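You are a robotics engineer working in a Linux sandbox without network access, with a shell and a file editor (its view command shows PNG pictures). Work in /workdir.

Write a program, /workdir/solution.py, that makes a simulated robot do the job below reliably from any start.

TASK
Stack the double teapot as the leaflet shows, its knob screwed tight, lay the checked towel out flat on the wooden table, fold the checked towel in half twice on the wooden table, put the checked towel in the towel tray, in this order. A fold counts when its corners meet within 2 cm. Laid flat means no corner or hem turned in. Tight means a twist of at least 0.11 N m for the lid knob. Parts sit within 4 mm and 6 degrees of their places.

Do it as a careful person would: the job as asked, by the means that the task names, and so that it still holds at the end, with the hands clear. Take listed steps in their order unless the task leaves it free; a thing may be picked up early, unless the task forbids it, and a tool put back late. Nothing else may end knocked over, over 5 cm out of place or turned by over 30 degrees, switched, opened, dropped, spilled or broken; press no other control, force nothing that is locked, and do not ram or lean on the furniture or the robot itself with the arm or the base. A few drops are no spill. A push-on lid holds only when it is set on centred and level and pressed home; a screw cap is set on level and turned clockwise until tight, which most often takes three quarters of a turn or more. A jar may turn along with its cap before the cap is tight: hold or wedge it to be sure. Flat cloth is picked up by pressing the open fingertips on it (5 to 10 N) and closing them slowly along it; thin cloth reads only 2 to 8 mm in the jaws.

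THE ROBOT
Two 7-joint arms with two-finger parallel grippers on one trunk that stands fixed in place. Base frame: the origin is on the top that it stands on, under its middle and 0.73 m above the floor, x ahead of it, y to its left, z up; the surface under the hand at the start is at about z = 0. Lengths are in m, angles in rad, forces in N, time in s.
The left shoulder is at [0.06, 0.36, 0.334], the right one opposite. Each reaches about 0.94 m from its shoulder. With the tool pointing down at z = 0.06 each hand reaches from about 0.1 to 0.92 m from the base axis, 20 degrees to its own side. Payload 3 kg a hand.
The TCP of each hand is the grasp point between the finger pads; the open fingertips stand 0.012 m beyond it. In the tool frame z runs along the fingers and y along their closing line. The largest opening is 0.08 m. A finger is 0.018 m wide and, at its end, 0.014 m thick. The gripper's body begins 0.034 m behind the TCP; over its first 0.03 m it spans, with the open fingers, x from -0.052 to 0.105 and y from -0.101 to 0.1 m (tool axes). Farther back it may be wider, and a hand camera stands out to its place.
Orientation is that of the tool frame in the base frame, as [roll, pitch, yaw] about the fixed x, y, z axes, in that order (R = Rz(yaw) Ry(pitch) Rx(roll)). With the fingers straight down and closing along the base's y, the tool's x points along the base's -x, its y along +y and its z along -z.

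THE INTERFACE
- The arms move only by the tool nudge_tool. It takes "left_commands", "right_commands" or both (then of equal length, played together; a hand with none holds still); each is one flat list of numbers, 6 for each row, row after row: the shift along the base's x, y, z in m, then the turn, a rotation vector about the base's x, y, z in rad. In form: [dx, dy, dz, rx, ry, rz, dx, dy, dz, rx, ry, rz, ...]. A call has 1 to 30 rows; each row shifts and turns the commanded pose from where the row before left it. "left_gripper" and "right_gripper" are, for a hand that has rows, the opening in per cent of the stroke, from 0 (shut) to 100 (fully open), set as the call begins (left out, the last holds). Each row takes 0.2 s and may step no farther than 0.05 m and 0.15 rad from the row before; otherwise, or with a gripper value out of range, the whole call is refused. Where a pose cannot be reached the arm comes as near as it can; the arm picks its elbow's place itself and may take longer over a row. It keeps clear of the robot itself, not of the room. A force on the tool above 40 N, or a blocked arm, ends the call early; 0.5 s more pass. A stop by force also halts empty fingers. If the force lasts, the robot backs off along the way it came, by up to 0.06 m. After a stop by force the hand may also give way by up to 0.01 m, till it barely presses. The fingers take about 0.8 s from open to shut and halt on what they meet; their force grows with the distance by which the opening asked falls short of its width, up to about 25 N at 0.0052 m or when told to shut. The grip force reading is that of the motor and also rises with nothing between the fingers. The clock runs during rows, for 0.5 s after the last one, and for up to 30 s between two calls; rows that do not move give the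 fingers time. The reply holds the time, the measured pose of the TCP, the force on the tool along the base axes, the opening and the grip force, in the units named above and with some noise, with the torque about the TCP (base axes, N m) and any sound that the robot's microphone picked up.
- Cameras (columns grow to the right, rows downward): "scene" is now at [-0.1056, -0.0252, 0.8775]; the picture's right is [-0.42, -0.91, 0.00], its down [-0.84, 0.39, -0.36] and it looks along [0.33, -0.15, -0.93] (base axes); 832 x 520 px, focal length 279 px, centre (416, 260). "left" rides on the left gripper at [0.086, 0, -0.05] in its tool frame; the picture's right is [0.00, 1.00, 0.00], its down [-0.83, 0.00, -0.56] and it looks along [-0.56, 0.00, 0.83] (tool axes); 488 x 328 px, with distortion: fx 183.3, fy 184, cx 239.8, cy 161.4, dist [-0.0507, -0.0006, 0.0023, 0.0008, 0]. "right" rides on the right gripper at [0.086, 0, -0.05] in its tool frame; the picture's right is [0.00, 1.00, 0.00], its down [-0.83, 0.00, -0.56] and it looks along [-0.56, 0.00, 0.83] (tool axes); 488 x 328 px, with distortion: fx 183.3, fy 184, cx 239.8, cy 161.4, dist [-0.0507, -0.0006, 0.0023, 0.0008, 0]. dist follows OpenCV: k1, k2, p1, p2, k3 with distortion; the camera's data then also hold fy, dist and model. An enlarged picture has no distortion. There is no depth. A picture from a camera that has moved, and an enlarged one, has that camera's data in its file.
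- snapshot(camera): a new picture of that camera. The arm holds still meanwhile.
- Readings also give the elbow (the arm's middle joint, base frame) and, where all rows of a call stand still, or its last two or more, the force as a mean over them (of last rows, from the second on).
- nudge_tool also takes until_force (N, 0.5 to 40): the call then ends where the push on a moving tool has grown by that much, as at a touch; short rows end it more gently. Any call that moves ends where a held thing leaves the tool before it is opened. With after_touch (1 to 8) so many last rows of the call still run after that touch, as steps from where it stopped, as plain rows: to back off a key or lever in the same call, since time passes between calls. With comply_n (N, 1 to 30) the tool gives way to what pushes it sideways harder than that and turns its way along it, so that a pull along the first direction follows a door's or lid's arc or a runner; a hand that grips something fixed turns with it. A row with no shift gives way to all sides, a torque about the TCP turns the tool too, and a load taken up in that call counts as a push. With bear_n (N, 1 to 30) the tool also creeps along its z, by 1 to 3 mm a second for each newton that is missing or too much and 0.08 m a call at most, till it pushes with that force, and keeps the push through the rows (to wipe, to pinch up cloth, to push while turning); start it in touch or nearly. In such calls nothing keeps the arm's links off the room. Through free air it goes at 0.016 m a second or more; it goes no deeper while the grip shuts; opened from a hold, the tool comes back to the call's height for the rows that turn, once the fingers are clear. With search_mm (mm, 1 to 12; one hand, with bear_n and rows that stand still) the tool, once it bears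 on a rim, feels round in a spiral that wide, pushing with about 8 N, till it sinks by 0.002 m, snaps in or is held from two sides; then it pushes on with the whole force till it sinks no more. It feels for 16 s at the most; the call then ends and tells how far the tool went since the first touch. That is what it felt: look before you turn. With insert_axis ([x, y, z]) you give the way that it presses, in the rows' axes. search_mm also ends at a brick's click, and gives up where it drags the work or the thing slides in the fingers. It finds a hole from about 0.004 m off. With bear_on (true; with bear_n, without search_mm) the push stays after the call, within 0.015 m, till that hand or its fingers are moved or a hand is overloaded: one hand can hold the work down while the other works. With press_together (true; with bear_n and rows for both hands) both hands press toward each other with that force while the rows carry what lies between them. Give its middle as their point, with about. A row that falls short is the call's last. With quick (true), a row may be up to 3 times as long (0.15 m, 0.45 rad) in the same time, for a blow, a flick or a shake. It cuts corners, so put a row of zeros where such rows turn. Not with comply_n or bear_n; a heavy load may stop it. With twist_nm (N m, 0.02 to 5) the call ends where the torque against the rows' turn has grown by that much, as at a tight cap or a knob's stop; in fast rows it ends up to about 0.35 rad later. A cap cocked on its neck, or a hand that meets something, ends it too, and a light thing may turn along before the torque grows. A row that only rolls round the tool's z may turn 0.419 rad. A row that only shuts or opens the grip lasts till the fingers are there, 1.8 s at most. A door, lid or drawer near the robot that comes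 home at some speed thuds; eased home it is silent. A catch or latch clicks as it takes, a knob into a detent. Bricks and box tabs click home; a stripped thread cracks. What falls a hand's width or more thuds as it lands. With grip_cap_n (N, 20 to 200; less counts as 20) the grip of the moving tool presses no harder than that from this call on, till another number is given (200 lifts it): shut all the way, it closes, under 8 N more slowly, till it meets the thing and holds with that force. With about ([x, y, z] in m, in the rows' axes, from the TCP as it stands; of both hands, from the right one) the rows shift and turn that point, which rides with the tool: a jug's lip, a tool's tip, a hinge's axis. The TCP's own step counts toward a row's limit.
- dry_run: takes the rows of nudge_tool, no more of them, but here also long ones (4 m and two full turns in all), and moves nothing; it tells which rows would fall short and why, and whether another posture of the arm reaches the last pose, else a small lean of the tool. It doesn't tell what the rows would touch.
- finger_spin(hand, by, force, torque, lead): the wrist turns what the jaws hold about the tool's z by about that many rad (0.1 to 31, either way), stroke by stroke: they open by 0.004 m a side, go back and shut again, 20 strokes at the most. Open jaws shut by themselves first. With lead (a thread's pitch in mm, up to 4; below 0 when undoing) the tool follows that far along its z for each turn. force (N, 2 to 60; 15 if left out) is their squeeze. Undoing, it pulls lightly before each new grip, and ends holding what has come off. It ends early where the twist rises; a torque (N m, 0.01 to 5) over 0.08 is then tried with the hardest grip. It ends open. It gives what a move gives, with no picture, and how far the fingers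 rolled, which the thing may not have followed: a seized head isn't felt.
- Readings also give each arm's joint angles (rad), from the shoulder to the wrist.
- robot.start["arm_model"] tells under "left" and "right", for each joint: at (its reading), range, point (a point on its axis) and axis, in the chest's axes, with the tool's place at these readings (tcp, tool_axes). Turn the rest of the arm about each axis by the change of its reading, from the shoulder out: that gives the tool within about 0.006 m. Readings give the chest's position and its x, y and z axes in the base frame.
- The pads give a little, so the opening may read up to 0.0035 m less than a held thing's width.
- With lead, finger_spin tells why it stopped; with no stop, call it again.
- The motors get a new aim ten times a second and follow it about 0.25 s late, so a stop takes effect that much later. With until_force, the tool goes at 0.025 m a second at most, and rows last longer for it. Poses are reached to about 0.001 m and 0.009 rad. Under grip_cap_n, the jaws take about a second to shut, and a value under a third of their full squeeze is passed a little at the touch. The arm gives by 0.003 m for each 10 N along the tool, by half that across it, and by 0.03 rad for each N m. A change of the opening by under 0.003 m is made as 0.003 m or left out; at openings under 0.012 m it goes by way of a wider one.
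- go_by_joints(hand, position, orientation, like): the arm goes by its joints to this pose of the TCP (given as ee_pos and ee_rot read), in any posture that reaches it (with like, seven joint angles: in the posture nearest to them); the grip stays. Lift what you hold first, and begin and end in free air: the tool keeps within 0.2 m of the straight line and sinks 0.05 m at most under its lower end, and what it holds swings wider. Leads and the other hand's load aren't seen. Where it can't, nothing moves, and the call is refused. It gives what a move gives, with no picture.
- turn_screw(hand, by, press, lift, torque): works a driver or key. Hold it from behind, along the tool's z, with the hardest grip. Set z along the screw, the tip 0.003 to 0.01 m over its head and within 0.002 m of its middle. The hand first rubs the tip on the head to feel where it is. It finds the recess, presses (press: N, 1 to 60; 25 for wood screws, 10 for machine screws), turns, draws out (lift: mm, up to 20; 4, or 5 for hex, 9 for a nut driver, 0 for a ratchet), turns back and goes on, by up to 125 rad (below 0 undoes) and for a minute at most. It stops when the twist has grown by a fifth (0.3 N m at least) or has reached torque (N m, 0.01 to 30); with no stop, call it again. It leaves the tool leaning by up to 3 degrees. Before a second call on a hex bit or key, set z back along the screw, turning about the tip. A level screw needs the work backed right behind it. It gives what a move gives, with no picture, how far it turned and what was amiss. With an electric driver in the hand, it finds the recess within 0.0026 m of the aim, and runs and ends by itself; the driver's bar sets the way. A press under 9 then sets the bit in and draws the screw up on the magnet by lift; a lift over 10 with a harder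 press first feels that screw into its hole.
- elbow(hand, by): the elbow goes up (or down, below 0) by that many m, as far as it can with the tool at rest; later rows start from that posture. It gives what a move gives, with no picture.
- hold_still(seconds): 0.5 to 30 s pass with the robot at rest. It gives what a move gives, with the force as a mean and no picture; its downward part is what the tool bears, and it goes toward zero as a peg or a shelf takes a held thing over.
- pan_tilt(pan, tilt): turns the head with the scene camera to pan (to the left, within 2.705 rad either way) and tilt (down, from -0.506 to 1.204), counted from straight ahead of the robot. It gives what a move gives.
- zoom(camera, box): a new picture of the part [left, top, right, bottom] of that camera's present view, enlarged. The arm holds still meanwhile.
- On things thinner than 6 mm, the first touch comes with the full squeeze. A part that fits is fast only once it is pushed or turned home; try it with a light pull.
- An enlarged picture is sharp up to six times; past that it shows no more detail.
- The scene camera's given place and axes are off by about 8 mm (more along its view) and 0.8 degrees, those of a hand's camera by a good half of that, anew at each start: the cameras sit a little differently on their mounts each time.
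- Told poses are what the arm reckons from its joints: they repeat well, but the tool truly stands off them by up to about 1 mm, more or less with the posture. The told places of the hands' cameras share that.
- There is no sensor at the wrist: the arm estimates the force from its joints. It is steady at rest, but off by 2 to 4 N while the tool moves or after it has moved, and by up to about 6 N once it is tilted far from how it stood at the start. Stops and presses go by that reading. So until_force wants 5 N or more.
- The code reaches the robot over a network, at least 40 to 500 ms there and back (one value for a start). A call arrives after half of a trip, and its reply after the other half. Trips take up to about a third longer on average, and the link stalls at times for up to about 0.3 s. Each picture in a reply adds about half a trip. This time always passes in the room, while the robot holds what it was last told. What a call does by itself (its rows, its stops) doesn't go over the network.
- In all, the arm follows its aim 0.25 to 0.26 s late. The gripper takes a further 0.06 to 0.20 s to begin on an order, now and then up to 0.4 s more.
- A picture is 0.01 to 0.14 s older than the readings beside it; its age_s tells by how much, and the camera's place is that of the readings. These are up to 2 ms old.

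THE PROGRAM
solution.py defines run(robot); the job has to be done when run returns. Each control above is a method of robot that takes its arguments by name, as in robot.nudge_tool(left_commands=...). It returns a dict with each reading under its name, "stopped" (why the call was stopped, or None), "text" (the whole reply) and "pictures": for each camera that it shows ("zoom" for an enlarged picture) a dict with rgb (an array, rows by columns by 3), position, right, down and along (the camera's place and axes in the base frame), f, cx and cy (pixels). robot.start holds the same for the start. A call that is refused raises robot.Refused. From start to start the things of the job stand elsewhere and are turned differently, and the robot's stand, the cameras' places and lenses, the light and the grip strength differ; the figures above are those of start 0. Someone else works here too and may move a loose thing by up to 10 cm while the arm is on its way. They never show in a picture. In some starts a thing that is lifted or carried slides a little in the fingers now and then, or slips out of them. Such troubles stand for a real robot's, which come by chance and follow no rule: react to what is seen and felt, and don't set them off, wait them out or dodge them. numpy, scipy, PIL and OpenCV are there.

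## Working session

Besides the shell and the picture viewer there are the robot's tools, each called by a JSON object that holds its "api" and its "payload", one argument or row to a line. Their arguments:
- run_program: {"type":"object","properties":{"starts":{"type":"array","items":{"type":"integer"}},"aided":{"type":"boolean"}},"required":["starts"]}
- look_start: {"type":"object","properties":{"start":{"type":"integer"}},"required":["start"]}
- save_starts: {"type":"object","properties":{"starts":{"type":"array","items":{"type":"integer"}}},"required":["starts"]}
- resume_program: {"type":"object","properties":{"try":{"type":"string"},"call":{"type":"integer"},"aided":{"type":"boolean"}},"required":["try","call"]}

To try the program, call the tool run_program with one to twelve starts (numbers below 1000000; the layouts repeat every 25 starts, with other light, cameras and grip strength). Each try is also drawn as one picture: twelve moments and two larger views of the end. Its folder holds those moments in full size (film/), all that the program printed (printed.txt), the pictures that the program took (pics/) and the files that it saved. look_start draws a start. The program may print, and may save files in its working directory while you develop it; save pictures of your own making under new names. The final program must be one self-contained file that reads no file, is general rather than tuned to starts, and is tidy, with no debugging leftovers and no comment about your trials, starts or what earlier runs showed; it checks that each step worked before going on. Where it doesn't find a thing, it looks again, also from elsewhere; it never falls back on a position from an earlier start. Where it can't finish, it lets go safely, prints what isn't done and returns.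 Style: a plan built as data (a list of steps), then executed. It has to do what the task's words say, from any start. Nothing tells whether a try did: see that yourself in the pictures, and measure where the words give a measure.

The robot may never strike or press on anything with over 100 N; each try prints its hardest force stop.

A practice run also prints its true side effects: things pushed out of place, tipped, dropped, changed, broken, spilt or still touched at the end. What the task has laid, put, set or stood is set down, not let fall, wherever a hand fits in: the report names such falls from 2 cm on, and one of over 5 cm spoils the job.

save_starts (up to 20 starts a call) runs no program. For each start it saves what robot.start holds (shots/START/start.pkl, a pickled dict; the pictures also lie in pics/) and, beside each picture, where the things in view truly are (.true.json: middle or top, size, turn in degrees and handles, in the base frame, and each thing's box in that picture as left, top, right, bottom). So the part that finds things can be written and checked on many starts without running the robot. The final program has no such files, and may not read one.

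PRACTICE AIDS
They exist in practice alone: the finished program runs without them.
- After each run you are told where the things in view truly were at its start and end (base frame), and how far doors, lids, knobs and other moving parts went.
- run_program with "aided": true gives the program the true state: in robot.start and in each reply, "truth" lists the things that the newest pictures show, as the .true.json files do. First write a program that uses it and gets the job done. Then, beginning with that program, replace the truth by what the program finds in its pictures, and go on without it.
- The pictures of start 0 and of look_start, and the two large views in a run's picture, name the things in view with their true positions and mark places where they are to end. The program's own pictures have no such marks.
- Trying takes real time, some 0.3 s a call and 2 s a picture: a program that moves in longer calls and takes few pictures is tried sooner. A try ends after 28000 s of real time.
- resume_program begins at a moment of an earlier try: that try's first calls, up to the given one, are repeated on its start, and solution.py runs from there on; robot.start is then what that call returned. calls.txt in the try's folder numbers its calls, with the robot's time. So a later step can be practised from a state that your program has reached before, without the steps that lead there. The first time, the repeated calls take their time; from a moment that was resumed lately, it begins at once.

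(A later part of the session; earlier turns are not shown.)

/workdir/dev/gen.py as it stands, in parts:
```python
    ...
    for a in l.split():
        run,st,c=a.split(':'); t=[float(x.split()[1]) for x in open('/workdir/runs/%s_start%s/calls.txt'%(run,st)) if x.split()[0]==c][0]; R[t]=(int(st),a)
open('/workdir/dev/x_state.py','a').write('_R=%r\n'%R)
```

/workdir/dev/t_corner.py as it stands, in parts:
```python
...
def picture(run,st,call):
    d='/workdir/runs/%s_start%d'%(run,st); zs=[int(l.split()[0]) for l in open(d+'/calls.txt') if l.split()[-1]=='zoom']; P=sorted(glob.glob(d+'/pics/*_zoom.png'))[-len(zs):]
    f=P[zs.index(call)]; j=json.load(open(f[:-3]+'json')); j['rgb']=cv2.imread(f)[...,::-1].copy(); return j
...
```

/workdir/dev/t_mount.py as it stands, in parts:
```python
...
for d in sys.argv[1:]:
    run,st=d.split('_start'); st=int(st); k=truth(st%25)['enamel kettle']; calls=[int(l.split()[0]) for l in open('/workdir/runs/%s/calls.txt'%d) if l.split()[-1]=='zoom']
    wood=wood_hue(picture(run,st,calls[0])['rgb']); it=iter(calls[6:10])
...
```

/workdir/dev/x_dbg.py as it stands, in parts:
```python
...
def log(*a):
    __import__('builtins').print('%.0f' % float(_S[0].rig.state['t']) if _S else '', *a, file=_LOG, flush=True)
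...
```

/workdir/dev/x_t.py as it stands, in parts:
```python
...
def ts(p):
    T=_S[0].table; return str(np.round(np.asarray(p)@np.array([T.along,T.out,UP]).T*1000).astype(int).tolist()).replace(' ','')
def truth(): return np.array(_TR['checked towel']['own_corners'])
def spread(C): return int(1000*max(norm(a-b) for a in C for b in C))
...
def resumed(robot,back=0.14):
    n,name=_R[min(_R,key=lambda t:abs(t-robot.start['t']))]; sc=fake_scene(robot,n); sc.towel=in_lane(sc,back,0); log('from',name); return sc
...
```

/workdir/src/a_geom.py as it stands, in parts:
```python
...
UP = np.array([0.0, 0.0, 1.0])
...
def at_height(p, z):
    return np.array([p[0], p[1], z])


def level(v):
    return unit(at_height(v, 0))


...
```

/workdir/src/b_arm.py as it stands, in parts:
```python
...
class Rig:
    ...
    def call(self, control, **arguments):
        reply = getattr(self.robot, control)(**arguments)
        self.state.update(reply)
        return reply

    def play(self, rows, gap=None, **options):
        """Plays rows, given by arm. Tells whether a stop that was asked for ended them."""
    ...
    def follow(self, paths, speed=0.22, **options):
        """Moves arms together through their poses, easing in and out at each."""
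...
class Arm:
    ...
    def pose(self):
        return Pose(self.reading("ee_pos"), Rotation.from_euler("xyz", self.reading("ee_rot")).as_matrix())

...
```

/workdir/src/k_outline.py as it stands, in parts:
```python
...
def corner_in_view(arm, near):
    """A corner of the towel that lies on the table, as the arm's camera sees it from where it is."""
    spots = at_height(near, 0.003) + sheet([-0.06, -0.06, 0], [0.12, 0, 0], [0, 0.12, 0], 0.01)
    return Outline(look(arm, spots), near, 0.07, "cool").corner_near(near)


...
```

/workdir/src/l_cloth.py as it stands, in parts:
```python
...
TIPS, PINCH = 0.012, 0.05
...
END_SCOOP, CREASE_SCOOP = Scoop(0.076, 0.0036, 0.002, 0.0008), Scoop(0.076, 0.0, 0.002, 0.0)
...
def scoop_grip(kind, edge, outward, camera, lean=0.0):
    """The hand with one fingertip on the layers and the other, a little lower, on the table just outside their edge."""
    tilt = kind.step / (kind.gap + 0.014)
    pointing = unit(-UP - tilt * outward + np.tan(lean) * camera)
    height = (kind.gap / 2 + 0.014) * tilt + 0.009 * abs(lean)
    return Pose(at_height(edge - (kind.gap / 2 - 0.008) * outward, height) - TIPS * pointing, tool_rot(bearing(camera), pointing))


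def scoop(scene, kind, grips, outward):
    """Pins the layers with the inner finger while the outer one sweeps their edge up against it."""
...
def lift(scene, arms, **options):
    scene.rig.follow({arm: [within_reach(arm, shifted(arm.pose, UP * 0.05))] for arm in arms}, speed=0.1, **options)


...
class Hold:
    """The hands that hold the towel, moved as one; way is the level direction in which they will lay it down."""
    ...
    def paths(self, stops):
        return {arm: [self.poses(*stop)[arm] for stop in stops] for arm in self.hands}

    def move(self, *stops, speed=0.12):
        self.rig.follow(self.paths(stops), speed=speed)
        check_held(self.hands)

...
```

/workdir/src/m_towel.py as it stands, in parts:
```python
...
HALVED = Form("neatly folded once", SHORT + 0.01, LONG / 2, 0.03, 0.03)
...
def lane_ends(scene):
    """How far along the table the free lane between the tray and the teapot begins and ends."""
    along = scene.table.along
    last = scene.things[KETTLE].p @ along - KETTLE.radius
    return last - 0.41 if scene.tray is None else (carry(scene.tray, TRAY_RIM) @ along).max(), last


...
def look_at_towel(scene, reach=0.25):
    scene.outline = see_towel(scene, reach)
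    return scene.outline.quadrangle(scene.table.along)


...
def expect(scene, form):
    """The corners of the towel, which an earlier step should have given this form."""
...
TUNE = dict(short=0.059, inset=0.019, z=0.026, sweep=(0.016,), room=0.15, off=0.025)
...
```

View /workdir/pics/m0.png

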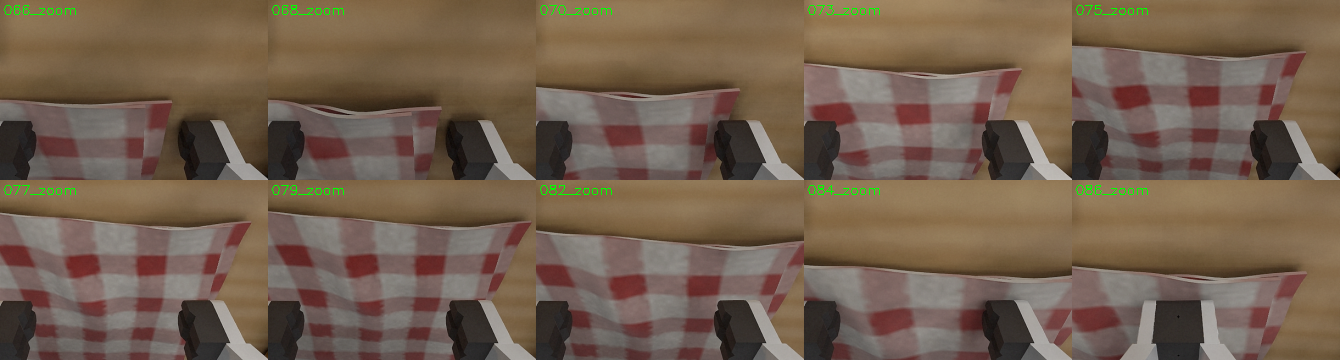

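```bash
cd /workdir; cat > dev/x_f.py <<'E'
def shot(sc,label,o=None):
    sc.right.rig.call('zoom',camera='right',box=[64,60,424,302]); C=truth(); o=C[2]*[1,1,0] if o is None else o
    log(label,spread(C),ts(C-o),'tcp',ts(sc.right.pose.p-o),'g%.1f'%(1000*sc.right.gap))
def fold_one_hand(scene,d,short=0.059,z=0.03,top=0.12):
    table, right = scene.table, scene.right
    corners = expect(scene, HALVED)
    way, across = level(corners[1] - corners[0]), level(corners[3] - corners[0])
    outward = np.cross(UP, across)
    scoop(scene, END_SCOOP, {right: scoop_grip(END_SCOOP, corners[0] + d * across, outward, -across)}, outward); shot(scene,'held',corners[0])
    hold = Hold(scene, [right], -outward)
    drag = max(corners[1] @ table.along + TUNE["room"] - lane_ends(scene)[1], 0.0)
    start, mirrored = at_height(hold.middle - drag * way, 0.05), 2 * (hold.way @ way) * way - hold.way
    hold.move((at_height(hold.middle,0.05),hold.way),(start, hold.way), (at_height(start + 0.11 * way, top), way), speed=0.08)
    corner = corner_in_view(right, corners[1] - (drag + 0.005) * way); shot(scene,'top',corner)
    aside = np.cross(UP, way)
    end = at_height(corner - short * way + d * aside, z)
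    hold.move((end - 0.03 * way + 0.035 * UP, mirrored), speed=0.08); shot(scene,'near')
    hold.move((end, mirrored), speed=0.04); shot(scene,'end')
    scene.rig.play({right: [np.r_[way * 0.066 / 8, 0, 0, 0]] * 4}, gap=0.066); shot(scene,'open')
    low = at_height(end, TIPS + 0.018)
    scene.rig.follow(hold.paths([(low + 0.033 * way, mirrored),(low + (short + 0.033) * way, mirrored)]), speed=0.05); shot(scene,'swept')
    lift(scene, [right])
    scene.towel = at_height(end - 0.02 * way, 0); look_at_towel(scene,0.16)
STAGES=()
E
cat > dev/x_e.py <<'E'
def run(robot):
    sc=resumed(robot); fold_one_hand(sc,0.075)
E
./mx dev/x_f.py
```

```text
(no output)
```

{"api": "resume_program", "payload": {
  "try": "095_start5",
  "call": 39,
  "aided": true
}}

```text
start 5: the program ran to its end; ended at 157 s after 37 calls; force stops 0; side effects: none; picture: runs/115_start5/film.png
truly, at the start (base frame, m): enamel kettle middle [0.559, -0.315, 0.06], turned 45.0 degrees; enamel teapot middle [0.733, -0.476, 0.045], turned 49.0 degrees; tea strainer middle [0.85, -0.352, 0.032], turned -153.0 degrees; teapot lid middle [0.762, -0.23, 0.026], turned 89.0 degrees; knob collar middle [0.516, -0.124, 0.004], turned 52.0 degrees; lid knob middle [0.677, -0.117, 0.01], turned -78.0 degrees; checked towel middle [0.387, -0.03, 0.01], its own corners [[0.573, -0.005, 0.001], [0.36, 0.169, 0.001], [0.385, -0.038, 0.012], [0.399, -0.235, 0.002]], 60% lying open; wooden table top [0.265, -0.251, 0.0], turned 135.0 degrees; towel tray top [0.156, 0.129, 0.004], turned 133.0 degrees; teapot leaflet middle [0.49, -0.661, 0.133], turned 138.0 degrees; drying board middle [0.622, -0.339, 0.005], turned 135.0 degrees
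truly, at the end (base frame, m): enamel kettle middle [0.559, -0.315, 0.06], turned 45.0 degrees; enamel teapot middle [0.733, -0.476, 0.045], turned 49.0 degrees; tea strainer middle [0.85, -0.352, 0.032], turned -153.0 degrees; teapot lid middle [0.762, -0.23, 0.026], turned 89.0 degrees; knob collar middle [0.516, -0.124, 0.004], turned 52.0 degrees; lid knob middle [0.677, -0.117, 0.01], turned -78.0 degrees; checked towel middle [0.417, -0.04, 0.008], its own corners [[0.368, -0.105, 0.042], [0.382, -0.135, 0.031], [0.403, -0.156, 0.002], [0.403, -0.146, 0.001]], 26% lying open; wooden table top [0.265, -0.251, 0.0], turned 135.0 degrees; towel tray top [0.156, 0.129, 0.004], turned 133.0 degrees; towel tray middle [0.156, 0.129, 0.015], turned 133.0 degrees
```

```bash
cd /workdir; cat runs/115*/log.txt; C=4 dev/last 8 0.62 115
```

```text
103 from 095:5:39
105   see 0.0596 [303 201 308 198] mis 9 c3 F1 [-10,0,-2] [-7,7,-1] hem [2,-2,-3]
134   scoop r 4.3 (F7 z-0.6)
134 held 281 [[20,32,11],[25,21,12],[300,-3,3],[293,4,2]] tcp [70,73,22] g4.3
140 top 199 [[-167,21,111],[-158,14,111],[-1,1,2],[-8,9,2]] tcp [-123,75,120] g4.3
143 near 140 [[-129,21,55],[-122,14,55],[0,0,3],[-7,7,2]] tcp [-87,75,65] g4.3
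146 end 102 [[-99,18,20],[-91,13,20],[0,0,2],[-7,7,1]] tcp [-57,74,30] g4.3
148 open 79 [[-77,6,20],[-62,2,19],[0,0,1],[-7,7,1]] tcp [-24,73,30] g66.2
151 swept 73 [[-61,11,42],[-29,1,31],[0,0,2],[-7,7,1]] tcp [35,74,30] g66.2
157   see 0.0289 [135 206 155 201] mis 6 c37 F2 73 [[-36,7,42],[-5,-5,31],[24,-5,2],[17,2,1]] z56
```

View /workdir/pics/m0.png

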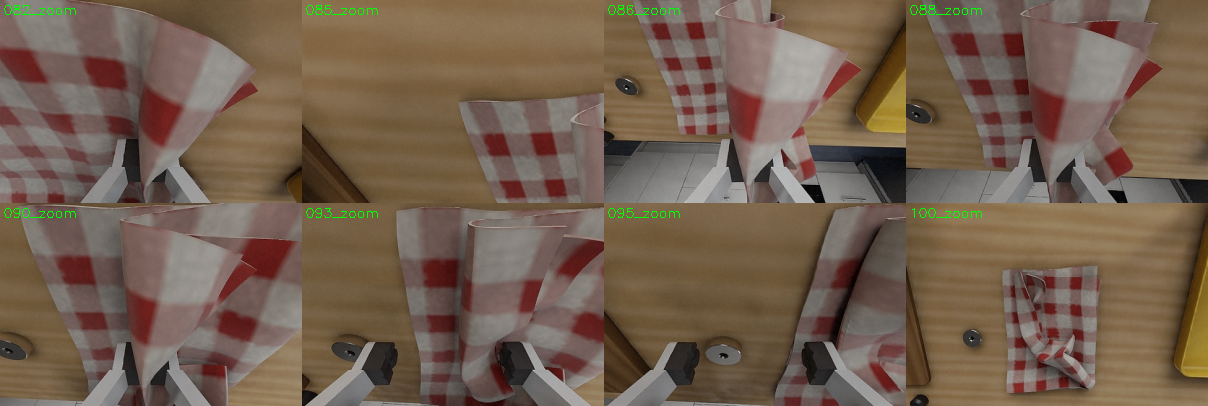

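```bash
cd /workdir; cat > dev/crop <<'E'
#!/usr/bin/env python
"""crop cols x0,y0,x1,y1(in 488-wide units) scale run/start:call,call ..."""
import sys,glob,cv2,numpy as np
cols=int(sys.argv[1]); b=[int(x) for x in sys.argv[2].split(',')]; sc=float(sys.argv[3]); T=[]
for a in sys.argv[4:]:
    st,cs=a.split(':'); d=glob.glob('/workdir/runs/%s_start%s'%tuple(st.split('/')))[0]
    zs=[int(l.split()[0]) for l in open(d+'/calls.txt') if l.split()[-1]=='zoom']; P=sorted(glob.glob(d+'/pics/*_zoom.png'))
    P=P[-len(zs):] if len(P)>len(zs) else P; zs=zs[-len(P):]
    for c in cs.split(','):
        i=max(i for i,z in enumerate(zs) if z<=int(c)); im=cv2.imread(P[i]); k=im.shape[1]/488
        im=im[int(b[1]*k):int(b[3]*k),int(b[0]*k):int(b[2]*k)]; im=cv2.resize(im,(int((b[2]-b[0])*sc),int((b[3]-b[1])*sc)),interpolation=cv2.INTER_CUBIC)
        im=(255*np.clip(im/np.percentile(im,99.5),0,1)**0.8).astype(np.uint8); cv2.putText(im,'%s:%s'%(st,c),(3,14),0,0.45,(0,255,0),1); T.append(im)
while len(T)%cols: T.append(0*T[0])
cv2.imwrite('/workdir/pics/m0.png',np.vstack([np.hstack(T[i:i+cols]) for i in range(0,len(T),cols)]))
E
chmod +x dev/crop; dev/crop 4 160,150,340,290 1.7 100/31:291 100/37:258 095/11:75 095/5:62 095/12:63 095/13:118 112/109:267 112/104:299 112/105:251 112/112:251 112/119:256 095/4:113
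```

```text
(no output)
```

View /workdir/pics/m0.png

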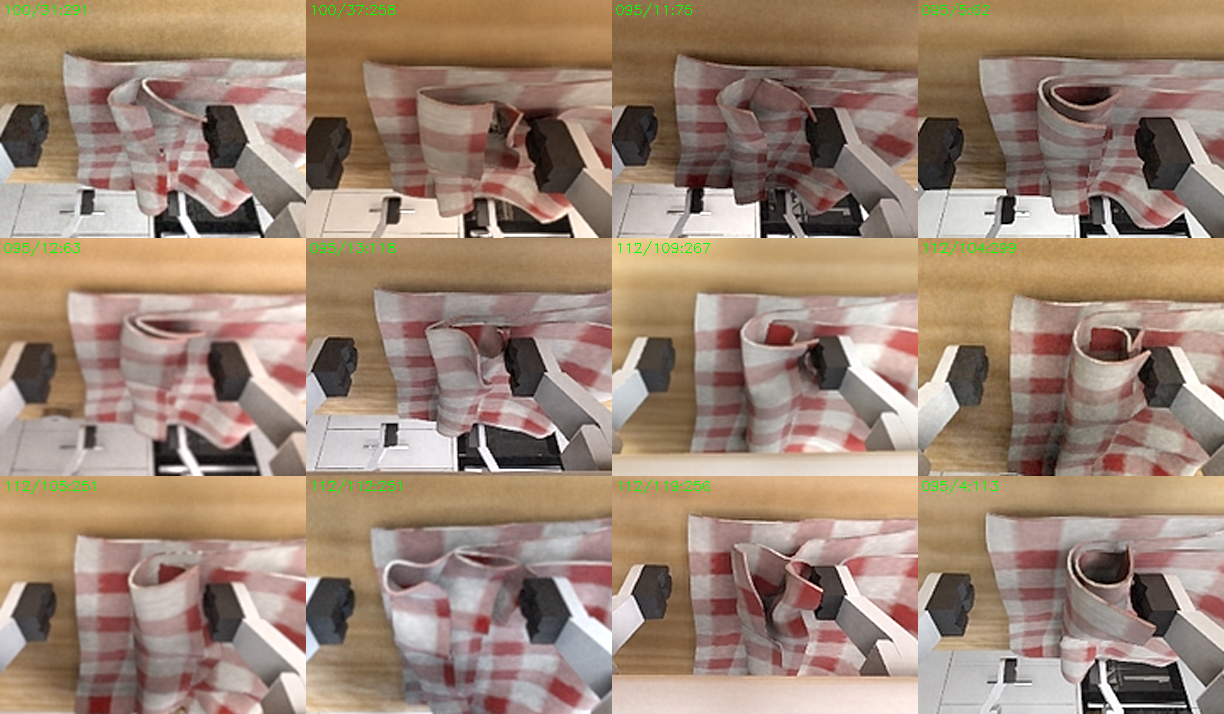

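```bash
cd /workdir && wc -l src/*.py && cat src/m_towel.py src/l_cloth.py src/z_plan.py
```

```text
  112 src/a_geom.py
  148 src/b_arm.py
  155 src/c_view.py
   90 src/d_shapes.py
  177 src/e_fit.py
   56 src/f_table.py
   85 src/g_scene.py
  162 src/h_survey.py
  186 src/i_grasp.py
  155 src/j_teapot.py
  118 src/k_outline.py
  180 src/l_cloth.py
  258 src/m_towel.py
   62 src/z_plan.py
 1944 total
# ---------------------------------------------------------------- the towel

HEM_INSETS = (0.016, 0.024)
Form = namedtuple("Form", "name width depth slack bluntness")
SPREAD = Form("lying flat", SHORT, LONG, 0.016, 0.012)
HALVED = Form("neatly folded once", SHORT + 0.01, LONG / 2, 0.03, 0.03)
QUARTERED = Form("neatly folded twice", 0.15, 0.2, 0.025, 0.03)


def lane_ends(scene):
    """How far along the table the free lane between the tray and the teapot begins and ends."""
    along = scene.table.along
    last = scene.things[KETTLE].p @ along - KETTLE.radius
    return last - 0.41 if scene.tray is None else (carry(scene.tray, TRAY_RIM) @ along).max(), last


def lane(scene):
    first, last = lane_ends(scene)
    return min((first + last - 0.011) / 2, last - 0.216)


def in_lane(scene, back, height):
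    """The point of the lane that is so far back from the table's edge."""
    return lane(scene) * scene.table.along + (scene.table.edge - back) * scene.table.out + UP * height


def look_at_towel(scene, reach=0.25):
    scene.outline = see_towel(scene, reach)
    return scene.outline.quadrangle(scene.table.along)


def lies(scene, form):
    """Whether the towel, as last seen, has this form."""
    corners = scene.outline.quadrangle(scene.table.along)
    return (np.abs(sides_of(corners) - [form.width, form.depth] * 2).max() < form.slack and scene.outline.misfit(corners) < 0.024
            and max(map(scene.outline.blunt, corners)) < form.bluntness)


def expect(scene, form):
    """The corners of the towel, which an earlier step should have given this form."""
    if scene.outline is None:
        look_at_towel(scene)
    if not lies(scene, form):
        raise Undone("the towel is not " + form.name)
    return scene.outline.quadrangle(scene.table.along)


def confirm(scene, form):
    look_at_towel(scene, 0.07 + max(form.width, form.depth) * 0.45)
    if not lies(scene, form):
        raise Trouble("the towel is not " + form.name)


def hem_axes(ends, side):
    """At the hem's left (0) or right (1) corner: the direction out along the hem, and that into the towel."""
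    return level(ends[side] - ends[1 - side]), np.cross(level(ends[1] - ends[0]), UP)


def hem_grip(scene, side, ends, points, askew=(0, 15, -15, 30, 45)):
    """A grip across the hem near one of its corners, or None if that side's hand cannot work there."""
    outward, inward = hem_axes(ends, side)
    options = (grip_at(ends[side] + 0.015 * inward - HEM_INSETS[side] * outward, turned(rad(angle) * (1 - 2 * side)) @ outward, rad(lean))
               for angle in askew for lean in (0, 8)[:side + 1])
    return next((grip for grip in options if workable(scene, scene.arms[side], grip, points)), None)


def shift_hem(scene, ends, points):
    """Swings the hem by its left corner and draws it along, till both hands can take it; gives the corners' new places."""
    outward, inward = hem_axes(ends, 0)
    presses = [grip_at(ends[0] + 0.045 * inward - 0.03 * outward, camera) for camera in (outward, -outward)]
    for angle, pull in sorted(itertools.product(rad(np.arange(-20, 81, 5)), np.arange(0, 0.16, 0.02)), key=lambda move: 0.3 * abs(move[0]) + move[1]):
        def moved(pose, length):
            return Pose(ends[1] + (pose.p + length * outward - ends[1]) @ turned(angle).T, turned(angle) @ pose.R)

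        places = [moved(Pose(ends, np.eye(3)), pull - spare).p for spare in (0, 0.02)]
        if places[0][0] @ scene.table.out < scene.table.edge - 0.015 and all(
                hem_grip(scene, side, place, points, (0, 15)) for place in places for side in (0, 1)):
            for press in presses:
                path = [press, moved(press, 0), moved(press, pull)]
                if all(workable(scene, scene.right, pose, points) for pose in path):
                    slide(scene, scene.right, path)
                    return places[0]
    raise Trouble("the towel's hem is out of reach")


def take_hem(scene):
    """Takes a short side of the towel by its corners."""
    table, outline, points = scene.table, scene.outline, scene.obstacles()
    hems = [outline.quadrangle(table.along)[[3, 2]]] if outline.area > 0.9 * LONG * SHORT else []
    hems = [ends for ends in hems + outline.hems() if level(ends[1] - ends[0]) @ (table.along - table.out) > 0.4]
    if not hems:
        raise Trouble("no short side of the towel lies open")
    ends = hems[0]
    for _ in range(4):
        grips = [hem_grip(scene, side, ends, points) for side in (0, 1)]
        if None not in grips:
            grips = dict(zip(scene.arms, grips))
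            approach(scene, grips)
            return pinch(scene, grips)
        ends = shift_hem(scene, ends, points)
        look_at_towel(scene)
        ends = np.array([scene.outline.corner_near(end) for end in ends])
    raise Trouble("the towel's hem is out of reach")


def lay_flat(scene):
    """Hangs the towel from a short side, lays it out toward the table's edge and pats down what the fingers have creased."""
    table, arms = scene.table, scene.arms
    if scene.towel is None:
        scene.towel = in_lane(scene, 0.2, 0)
    look_at_towel(scene)
    if lies(scene, SPREAD):
        return
    take_hem(scene)
    hold = Hold(scene, arms, slack=0.002)
    halfway = unit(hold.way + table.out)
    aside = (HEM_INSETS[0] - HEM_INSETS[1]) / 2 * table.along
    hold.move((in_lane(scene, 0.13, 0.2) + aside, halfway), (in_lane(scene, 0.06, 0.41) + aside, table.out, 10), speed=0.15)
    end = in_lane(scene, 0.068, 0.019) + aside
    hold.drape(end, table.out, LONG - 0.015, 35, speed=0.12, flourish=15)
    stage(scene, "laid")
    let_lie(scene, arms, PINCH, table.out)
    stage(scene, "let")
    smooth(scene, hold, [(at_height(end + ahead * table.out, TIPS + height), table.out) for ahead, height in ((0, 0.035), (0.005, 0.003), (0.025, 0.003))], 0)
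    scene.towel = in_lane(scene, 0.22, 0)
    confirm(scene, SPREAD)


TUNE = dict(short=0.059, inset=0.019, z=0.026, sweep=(0.016,), room=0.15, off=0.025)


def fold_once(scene):
    """Lifts the flat towel by the middles of its long sides and lays it down doubled, its crease toward the table's edge."""
    table, arms, corners = scene.table, scene.arms, expect(scene, SPREAD)
    ends = (corners[:2] + corners[[3, 2]]) / 2 - np.outer((0.001, 0.0035), table.out)
    across = level(ends[1] - ends[0])
    grips = {arm: grip_at(end + side * 0.014 * across, -across) for arm, end, side in zip(arms, ends, (1, -1))}
    approach(scene, grips)
    pinch(scene, grips, 0.0015)
    hold = Hold(scene, arms)
    hold.move((at_height(hold.middle, 0.22), hold.way), speed=0.1)
    hold.drape(in_lane(scene, 0.05, 0.025), table.out, LONG / 2, 20, 0.04)
    let_lie(scene, arms, PINCH)
    scene.towel = in_lane(scene, 0.13, 0)
    confirm(scene, HALVED)


def fold_twice(scene):
    """Takes the doubled towel's end, draws it clear of the teapot and lays it over on the other end."""
    table, arms, left, right = scene.table, scene.arms, scene.left, scene.right
    corners = expect(scene, HALVED)
    way, across = level(corners[1] - corners[0]), level(corners[3] - corners[0])
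    outward = np.cross(UP, across)
    scoop(scene, END_SCOOP, {left: scoop_grip(END_SCOOP, corners[3] - 0.016 * across, outward, across, -rad(12)),
                             right: scoop_grip(END_SCOOP, corners[0] + 0.016 * across, outward, -across)}, outward)
    leans = {left: grip_at(0 * UP, across, -rad(21)).R, right: grip_at(0 * UP, -across).R}
    scene.rig.follow({arm: [Pose(at_height(arm.pose.p, 0.06), R)] for arm, R in leans.items()}, speed=0.06)
    hold = Hold(scene, arms, -outward)
    drag = max(corners[1] @ table.along + TUNE["room"] - lane_ends(scene)[1], 0.0)
    start, mirrored = at_height(hold.middle - drag * way, 0.06), 2 * (hold.way @ way) * way - hold.way
    hold.move((start, hold.way), (at_height(start + 0.11 * way, 0.12), way), speed=0.08)
    corner = corner_in_view(right, corners[1] - (drag + 0.005) * way)
    seen(scene, corner)
    aside = np.cross(UP, way)
    end = at_height(corner - TUNE["short"] * way + TUNE["inset"] * aside - hold.poses(0 * UP, mirrored)[right].p, TUNE["z"])
    hold.move((end - 0.03 * way + 0.035 * UP, mirrored), speed=0.08)
    hold.move((end, mirrored), speed=0.04)
    stage(scene, "end")
    scene.rig.play({arm: [np.r_[way * 0.066 / 8, 0, 0, 0]] * 4 for arm in arms}, gap=0.066)
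    stage(scene, "open")
    for height in TUNE["sweep"]:
        low = at_height(end, TIPS + height)
        scene.rig.follow({arm: [hold.poses(at_height(low, z) + 0.033 * way, mirrored)[arm] for z in (low[2],)] for arm in arms}, speed=0.05)
        persist(scene.rig.follow, {arm: [pose] for arm, pose in hold.poses(low + (TUNE["short"] + 0.033 + 0.01) * way, mirrored).items()}, speed=0.05)
        scene.rig.follow({arm: [shifted(arm.pose, 0.02 * UP)] for arm in arms})
        stage(scene, "swept %s" % height)
    lift(scene, arms)
    scene.towel = at_height(end - 0.02 * way, 0)
    confirm(scene, QUARTERED)


def look_at_tray(scene, along=0.12, out=0.03):
    table = scene.table
    expected = in_lane(scene, 0.2, 0) - 0.31 * table.along if scene.tray is None else scene.tray.p
    scene.travel(scene.left, PARKED, gap=STROKE)
    scene.travel(scene.right, overhead(scene, expected + along * table.along + out * table.out, 0.42), gap=STROKE)
    return look_at_patch(scene, expected, 0.26, 0.26)


def find_the_tray(scene):
    """Measures the tray's place from above."""
    for along, out in ((0.12, 0.03), (0.2, 0.06), (0.2, -0.08)):
        tray = find_tray([look_at_tray(scene, along, out)])
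        if tray is not None:
            scene.tray = tray
            return
    raise Trouble("the tray is not in view")


def in_tray(scene, ahead, aside, height):
    """A stop on the way across the tray, away from the lane; ahead and aside (toward the robot) count from the tray's middle."""
    way = -scene.tray.R[:, 0] * np.sign(scene.tray.R[:, 0] @ scene.table.along)
    return at_height(scene.tray.p + ahead * way + aside * np.cross(UP, way), height), way


def put_in_tray(scene):
    """Takes the folded towel by its first crease, swings it round its open end and draws it over the rim with that end trailing."""
    arm, corners, points = scene.right, expect(scene, QUARTERED), scene.obstacles()
    middle, outward = corners.mean(0), level(corners[2] + corners[3] - corners[0] - corners[1])
    aside = np.cross(UP, outward)
    crease = scene.outline.points[np.abs((scene.outline.points - middle) @ aside) < 0.01]
    crease = middle + outward * ((crease - middle) @ outward).max()
    find_the_tray(scene)
    grips = [scoop_grip(CREASE_SCOOP, crease, outward, camera) for camera in (aside, -aside)]
    scoop(scene, CREASE_SCOOP, {arm: min(grips, key=lambda grip: abs(arm.roll(grip) + rad(25)) + 9 * (not workable(scene, arm, grip, points)))}, outward)
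    stage(scene, "scooped")
    hold = Hold(scene, [arm], outward)
    tail = hold.middle - 0.11 * outward
    for ahead, aside in itertools.product((0.05, 0.04, 0.03, 0.02), (0.015, 0.03, 0.042, 0.054, 0.0)):
        stops = [in_tray(scene, along, aside, height) for along, height in ((-0.17, 0.06), (-0.1, 0.11), (0.02, 0.11), (ahead, 0.03))]
        swings = np.linspace(0, wrap(bearing(stops[0][0] - tail) - bearing(outward)), 4)[1:]
        stops = [(at_height(tail + 0.11 * turned(angle) @ outward, 0.035), turned(0.75 * angle) @ outward) for angle in swings] + stops
        if scene.rig.allows(hold.paths(stops)):
            break
    hold.move(*stops[:-2], speed=0.05)
    stage(scene, "up")
    hold.move(*stops[-2:], speed=0.05)
    stage(scene, "in %.2f %.3f" % (ahead, aside))
    let_lie(scene, [arm], 0.03)
    stage(scene, "put")
    smooth(scene, hold, [in_tray(scene, along, aside, height) for along, height in ((ahead - 0.035, 0.085), (ahead - 0.035, TIPS + 0.026), (ahead, TIPS + 0.026))], STROKE)
    scene.towel = scene.tray.p
    scene.outline = Outline(look_at_tray(scene), scene.tray.p, 0.2)
    stage(scene, "free")
    if (np.abs(carry(inverse(scene.tray), scene.outline.points)[:, :2]) > TRAY_HALF + 0.025).any():
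        raise Trouble("the towel is not wholly in the tray")


def chosen(*a):
    pass


def seen(scene, corner):
    pass


def stage(scene, label):
    pass


def peek(arm):
    pass


def note(grips):
    pass


# ---------------------------------------------------------------- handling cloth

TIPS, PINCH = 0.012, 0.05
CLOTH_GAP = 0.0012
# A scoop: the opening, how much higher the inner fingertip stands, how far the hand sinks after its touch and while it closes.
Scoop = namedtuple("Scoop", "gap step press sink")
END_SCOOP, CREASE_SCOOP = Scoop(0.076, 0.0036, 0.002, 0.0008), Scoop(0.076, 0.0, 0.002, 0.0)


def grip_at(point, camera, lean=0.0):
    """The hand with its fingertips on a point of the table, its camera on the given side and its fingers leaning that way."""
    pointing = leaning(camera, lean)
    return Pose(at_height(point, 0.002) - TIPS * pointing, tool_rot(bearing(camera), pointing))


def workable(scene, arm, grip, points):
    poses = [grip, within_reach(arm, shifted(grip, UP * 0.05))]
    return arm.reaches(grip) and all(scene.room(arm, pose, PINCH, points) > 0.008 for pose in poses)


def persist(action, *arguments, **options):
    """Repeats a move that a jolt of force on the cloth has cut short."""
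    for _ in range(2):
        try:
            return action(*arguments, **options)
        except Trouble:
            continue
    return action(*arguments, **options)


def approach(scene, grips, gap=PINCH):
    """Brings the hands over their grips, and checks that the towel still lies there as it was seen."""
    for arm in sorted(grips, key=lambda arm: arm is scene.left):
        scene.travel(arm, within_reach(arm, shifted(grips[arm], UP * 0.05)), gap=gap)
    if scene.right in grips and not scene.outline.still_lies(scene.right, grips[scene.right].p):
        raise Trouble("the towel is no longer where it was")
    scene.rig.follow({arm: [shifted(grip, UP * 0.025)] for arm, grip in grips.items()})


def press_on(arm, grip, layers=1):
    """Lowers the fingertips till they bear on the cloth."""
    def lower(force):
        drop = arm.pose.p[2] - grip.p[2] + 0.007
        arm.nudge(-UP * drop, int(drop / 0.003) + 1, until_force=force)

    for force in (5, 6, 7, 8, 10):
        persist(lower, force)
        if arm.pose.p[2] < grip.p[2] + 0.002 + 0.002 * layers:
            return
    raise Trouble("the fingers met something above the towel")


def bear_on(scene, grips, layers, depth):
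    """Sets the fingertips on the cloth and presses them in, less deeply if a jolt of force ends that."""
    for arm, grip in grips.items():
        press_on(arm, grip, layers)
    for share in (1, 0.6, 0.3):
        with contextlib.suppress(Trouble):
            scene.rig.play({arm: [np.r_[-UP * depth * share, 0, 0, 0]] for arm in grips})
            break
    note(grips)


def pinch(scene, grips, depth=0.001):
    """Presses the open fingertips on the cloth, closes them all at once and checks that each hand has some."""
    bear_on(scene, grips, 1, depth)
    persist(scene.rig.play, {arm: [np.zeros(6)] for arm in grips}, gap=0)
    scene.rig.play({arm: [np.r_[UP * 0.006, 0, 0, 0]] * 2 for arm in grips})
    check_held(grips)


def scoop_grip(kind, edge, outward, camera, lean=0.0):
    """The hand with one fingertip on the layers and the other, a little lower, on the table just outside their edge."""
    tilt = kind.step / (kind.gap + 0.014)
    pointing = unit(-UP - tilt * outward + np.tan(lean) * camera)
    height = (kind.gap / 2 + 0.014) * tilt + 0.009 * abs(lean)
    return Pose(at_height(edge - (kind.gap / 2 - 0.008) * outward, height) - TIPS * pointing, tool_rot(bearing(camera), pointing))


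def scoop(scene, kind, grips, outward):
    """Pins the layers with the inner finger while the outer one sweeps their edge up against it."""
    approach(scene, grips, kind.gap)
    bear_on(scene, grips, 3, kind.press)
    gaps = np.r_[np.linspace(kind.gap, 0.013, 11), 0]
    for before, gap in zip(gaps, gaps[1:]):
        row = np.r_[(outward / 2 + UP * kind.sink / kind.gap) * (gap - before), 0, 0, 0]
        persist(scene.rig.play, {arm: [row] for arm in grips}, gap=gap)
    persist(scene.rig.play, {arm: [np.zeros(6)] for arm in grips})
    scene.rig.play({arm: [np.r_[UP * 0.006, 0, 0, 0]] * 2 for arm in grips})
    check_held(grips)


def check_held(arms):
    if any(arm.gap < CLOTH_GAP for arm in arms):
        raise Trouble("the towel is not between the fingers")


def lift(scene, arms, **options):
    scene.rig.follow({arm: [within_reach(arm, shifted(arm.pose, UP * 0.05))] for arm in arms}, speed=0.1, **options)


def let_lie(scene, arms, gap, way=0 * UP):
    """Opens the fingers and lifts them off the cloth; with a way, only the finger on that side moves."""
    shifts = {arm: arm.pose.R[:, 1] * np.sign(arm.pose.R[:, 1] @ way) * gap / 2 for arm in arms}
    persist(scene.rig.play, {arm: [np.r_[shift / 3, 0, 0, 0]] * 3 + [np.zeros(6)] for arm, shift in shifts.items()}, gap=gap)
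    lift(scene, arms)


def put_down(scene):
    """Lays down whatever the fingers still have of the towel, so that it trails behind them."""
    table, arms = scene.table, [arm for arm in scene.arms if arm.load is None and CLOTH_GAP <= arm.gap < 0.014]
    if arms:
        run = max(min(min(table.edge - 0.05 - arm.pose.p @ table.out, arm.pose.p[2] - 0.04) for arm in arms), 0)
        goals = {arm: Pose(at_height(arm.pose.p + run * table.out, min(arm.pose.p[2], 0.04)), swing(arm.pose.R[:, 1], level(arm.pose.R[:, 1])) @ arm.pose.R)
                 for arm in arms}
        scene.rig.follow({arm: [within_reach(arm, goal)] for arm, goal in goals.items()}, speed=0.1)
        let_lie(scene, arms, PINCH)


def slide(scene, arm, path):
    """Slides the cloth under the fingertips along a path."""
    scene.travel(arm, shifted(path[0], UP * 0.03), gap=PINCH)
    press_on(arm, path[0], 2)
    height = arm.pose.p[2] - 0.0005
    for goal in path[1:]:
        persist(arm.go, Pose(at_height(goal.p, height), goal.R), speed=0.05)
    lift(scene, [arm])


def smooth(scene, hold, stops, gap):
    """Strokes over the cloth with shut fingers, from the first stop on; at the last one they spread to the gap."""
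    scene.rig.follow(hold.paths(stops[:1]), gap=0)
    persist(scene.rig.follow, hold.paths(stops[1:]), speed=0.05)
    if gap:
        persist(scene.rig.play, {arm: [np.zeros(6)] for arm in hold.hands}, gap=gap)
    lift(scene, hold.hands, gap=max(gap, PINCH))


class Hold:
    """The hands that hold the towel, moved as one; way is the level direction in which they will lay it down."""

    def __init__(self, scene, arms, way=None, slack=0.0):
        self.rig, self.middle = scene.rig, np.mean([arm.pose.p for arm in arms], axis=0)
        self.way = np.cross(UP, level(arms[1].pose.p - arms[0].pose.p)) if way is None else way
        frame = inverse(self.frame(self.middle, self.way, 0))
        self.hands = {arm: compose(frame, shifted(arm.pose, slack / 2 * unit(self.middle - arm.pose.p))) for arm in arms}

    @staticmethod
    def frame(middle, way, lean):
        return Pose(middle, turned(bearing(way)) @ turn([0, rad(lean), 0]))

    def poses(self, middle, way, lean=0):
        """The hands' poses; with a lean, in degrees, their fingers trail behind."""
        return {arm: compose(self.frame(middle, way, lean), own) for arm, own in self.hands.items()}

    def reaches(self, *stop):
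        return all(arm.reaches(pose) for arm, pose in self.poses(*stop).items())

    def paths(self, stops):
        return {arm: [self.poses(*stop)[arm] for stop in stops] for arm in self.hands}

    def move(self, *stops, speed=0.12):
        self.rig.follow(self.paths(stops), speed=speed)
        check_held(self.hands)

    def drape(self, end, way, length, least_lean, drag=0.015, speed=0.08, flourish=0):
        """Lets the hanging cloth touch down, drags its lower end so that it trails, and lays it out behind the hands."""
        for spared, lean in itertools.product((0, 0.015, 0.03), range(least_lean, 70, 10)):
            top = at_height(end - (length + drag - spared) * way, length + 0.02)
            stops = [(top, way, lean), (top + (drag + 0.03) * way - 0.05 * UP, way, lean), (at_height(end - (0.02 - 0.001 * flourish) * way, 0.05), way, -flourish), (end, way, -flourish)]
            if self.reaches(*stops[0]) and self.rig.allows(self.paths(stops)):
                break
        else:
            raise Trouble("the arms have no room to lay the towel out")
        chosen(spared, lean)
        self.move(stops[0])
        self.move(*stops[1:3], speed=speed)
        self.move(stops[3], speed=0.04)


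# ---------------------------------------------------------------- the plan

Step = namedtuple("Step", "name action arguments tries")
PLAN = [
    Step("find the things", survey, (), 3),
    Step("move parts that would be hard to reach", clear_the_way, (), 4),
    Step("set the teapot on the kettle", stack, (TEAPOT,), 5),
    Step("put the strainer in the teapot", stack, (STRAINER,), 5),
    Step("put the lid on the strainer", stack, (LID,), 5),
    Step("put the collar on the stud", stack, (COLLAR,), 5),
    Step("put the knob on the stud", stack, (KNOB,), 5),
    Step("screw the knob tight", screw_knob, (), 2),
    Step("find the tray", find_the_tray, (), 2),
    Step("lay the towel out flat", lay_flat, (), 6),
    Step("fold the towel once", fold_once, (), 6),
    Step("fold the towel again", fold_twice, (), 6),
    Step("put the towel in the tray", put_in_tray, (), 4),
]


def back_off(scene):
    """Draws the hands up from whatever went wrong; empty fingers open first."""
    for arm in (scene.right, scene.left):
        if arm.pose.p[2] < 0.3:
            if not holds(arm):
                arm.set_gap(min(arm.gap + 0.015, STROKE))
            arm.go(within_reach(arm, shifted(arm.pose, -0.04 * arm.pose.R[:, 2])), speed=0.1)


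def trouble_with(scene, name, action, *arguments):
    """Runs an action; gives what went wrong, or None."""
    try:
        action(scene, *arguments)
    except (Trouble, scene.rig.robot.Refused) as trouble:
        print("%s: %s" % (name, trouble))
        return trouble
    return None


def carry_out(scene, plan):
    """Works through the steps, repeating those that fail or come undone; gives the steps that are left."""
    index, failures = 0, [0] * len(plan)
    while index < len(plan) and failures[index] < plan[index].tries:
        step = plan[index]
        trouble = trouble_with(scene, step.name, step.action, *step.arguments)
        if trouble is None:
            index += 1
        elif isinstance(trouble, Undone):
            index -= 1
        else:
            failures[index] += 1
            scene.outline = None
            for remedy in (put_down, back_off):
                trouble_with(scene, "backing off", remedy)
    return plan[index:]


def run(robot):
    scene = Scene(robot)
    left = carry_out(scene, PLAN)
    trouble_with(scene, "letting go", let_go)
    print("Not done: " + "; ".join(step.name for step in left) if left else "The job is done.")
```

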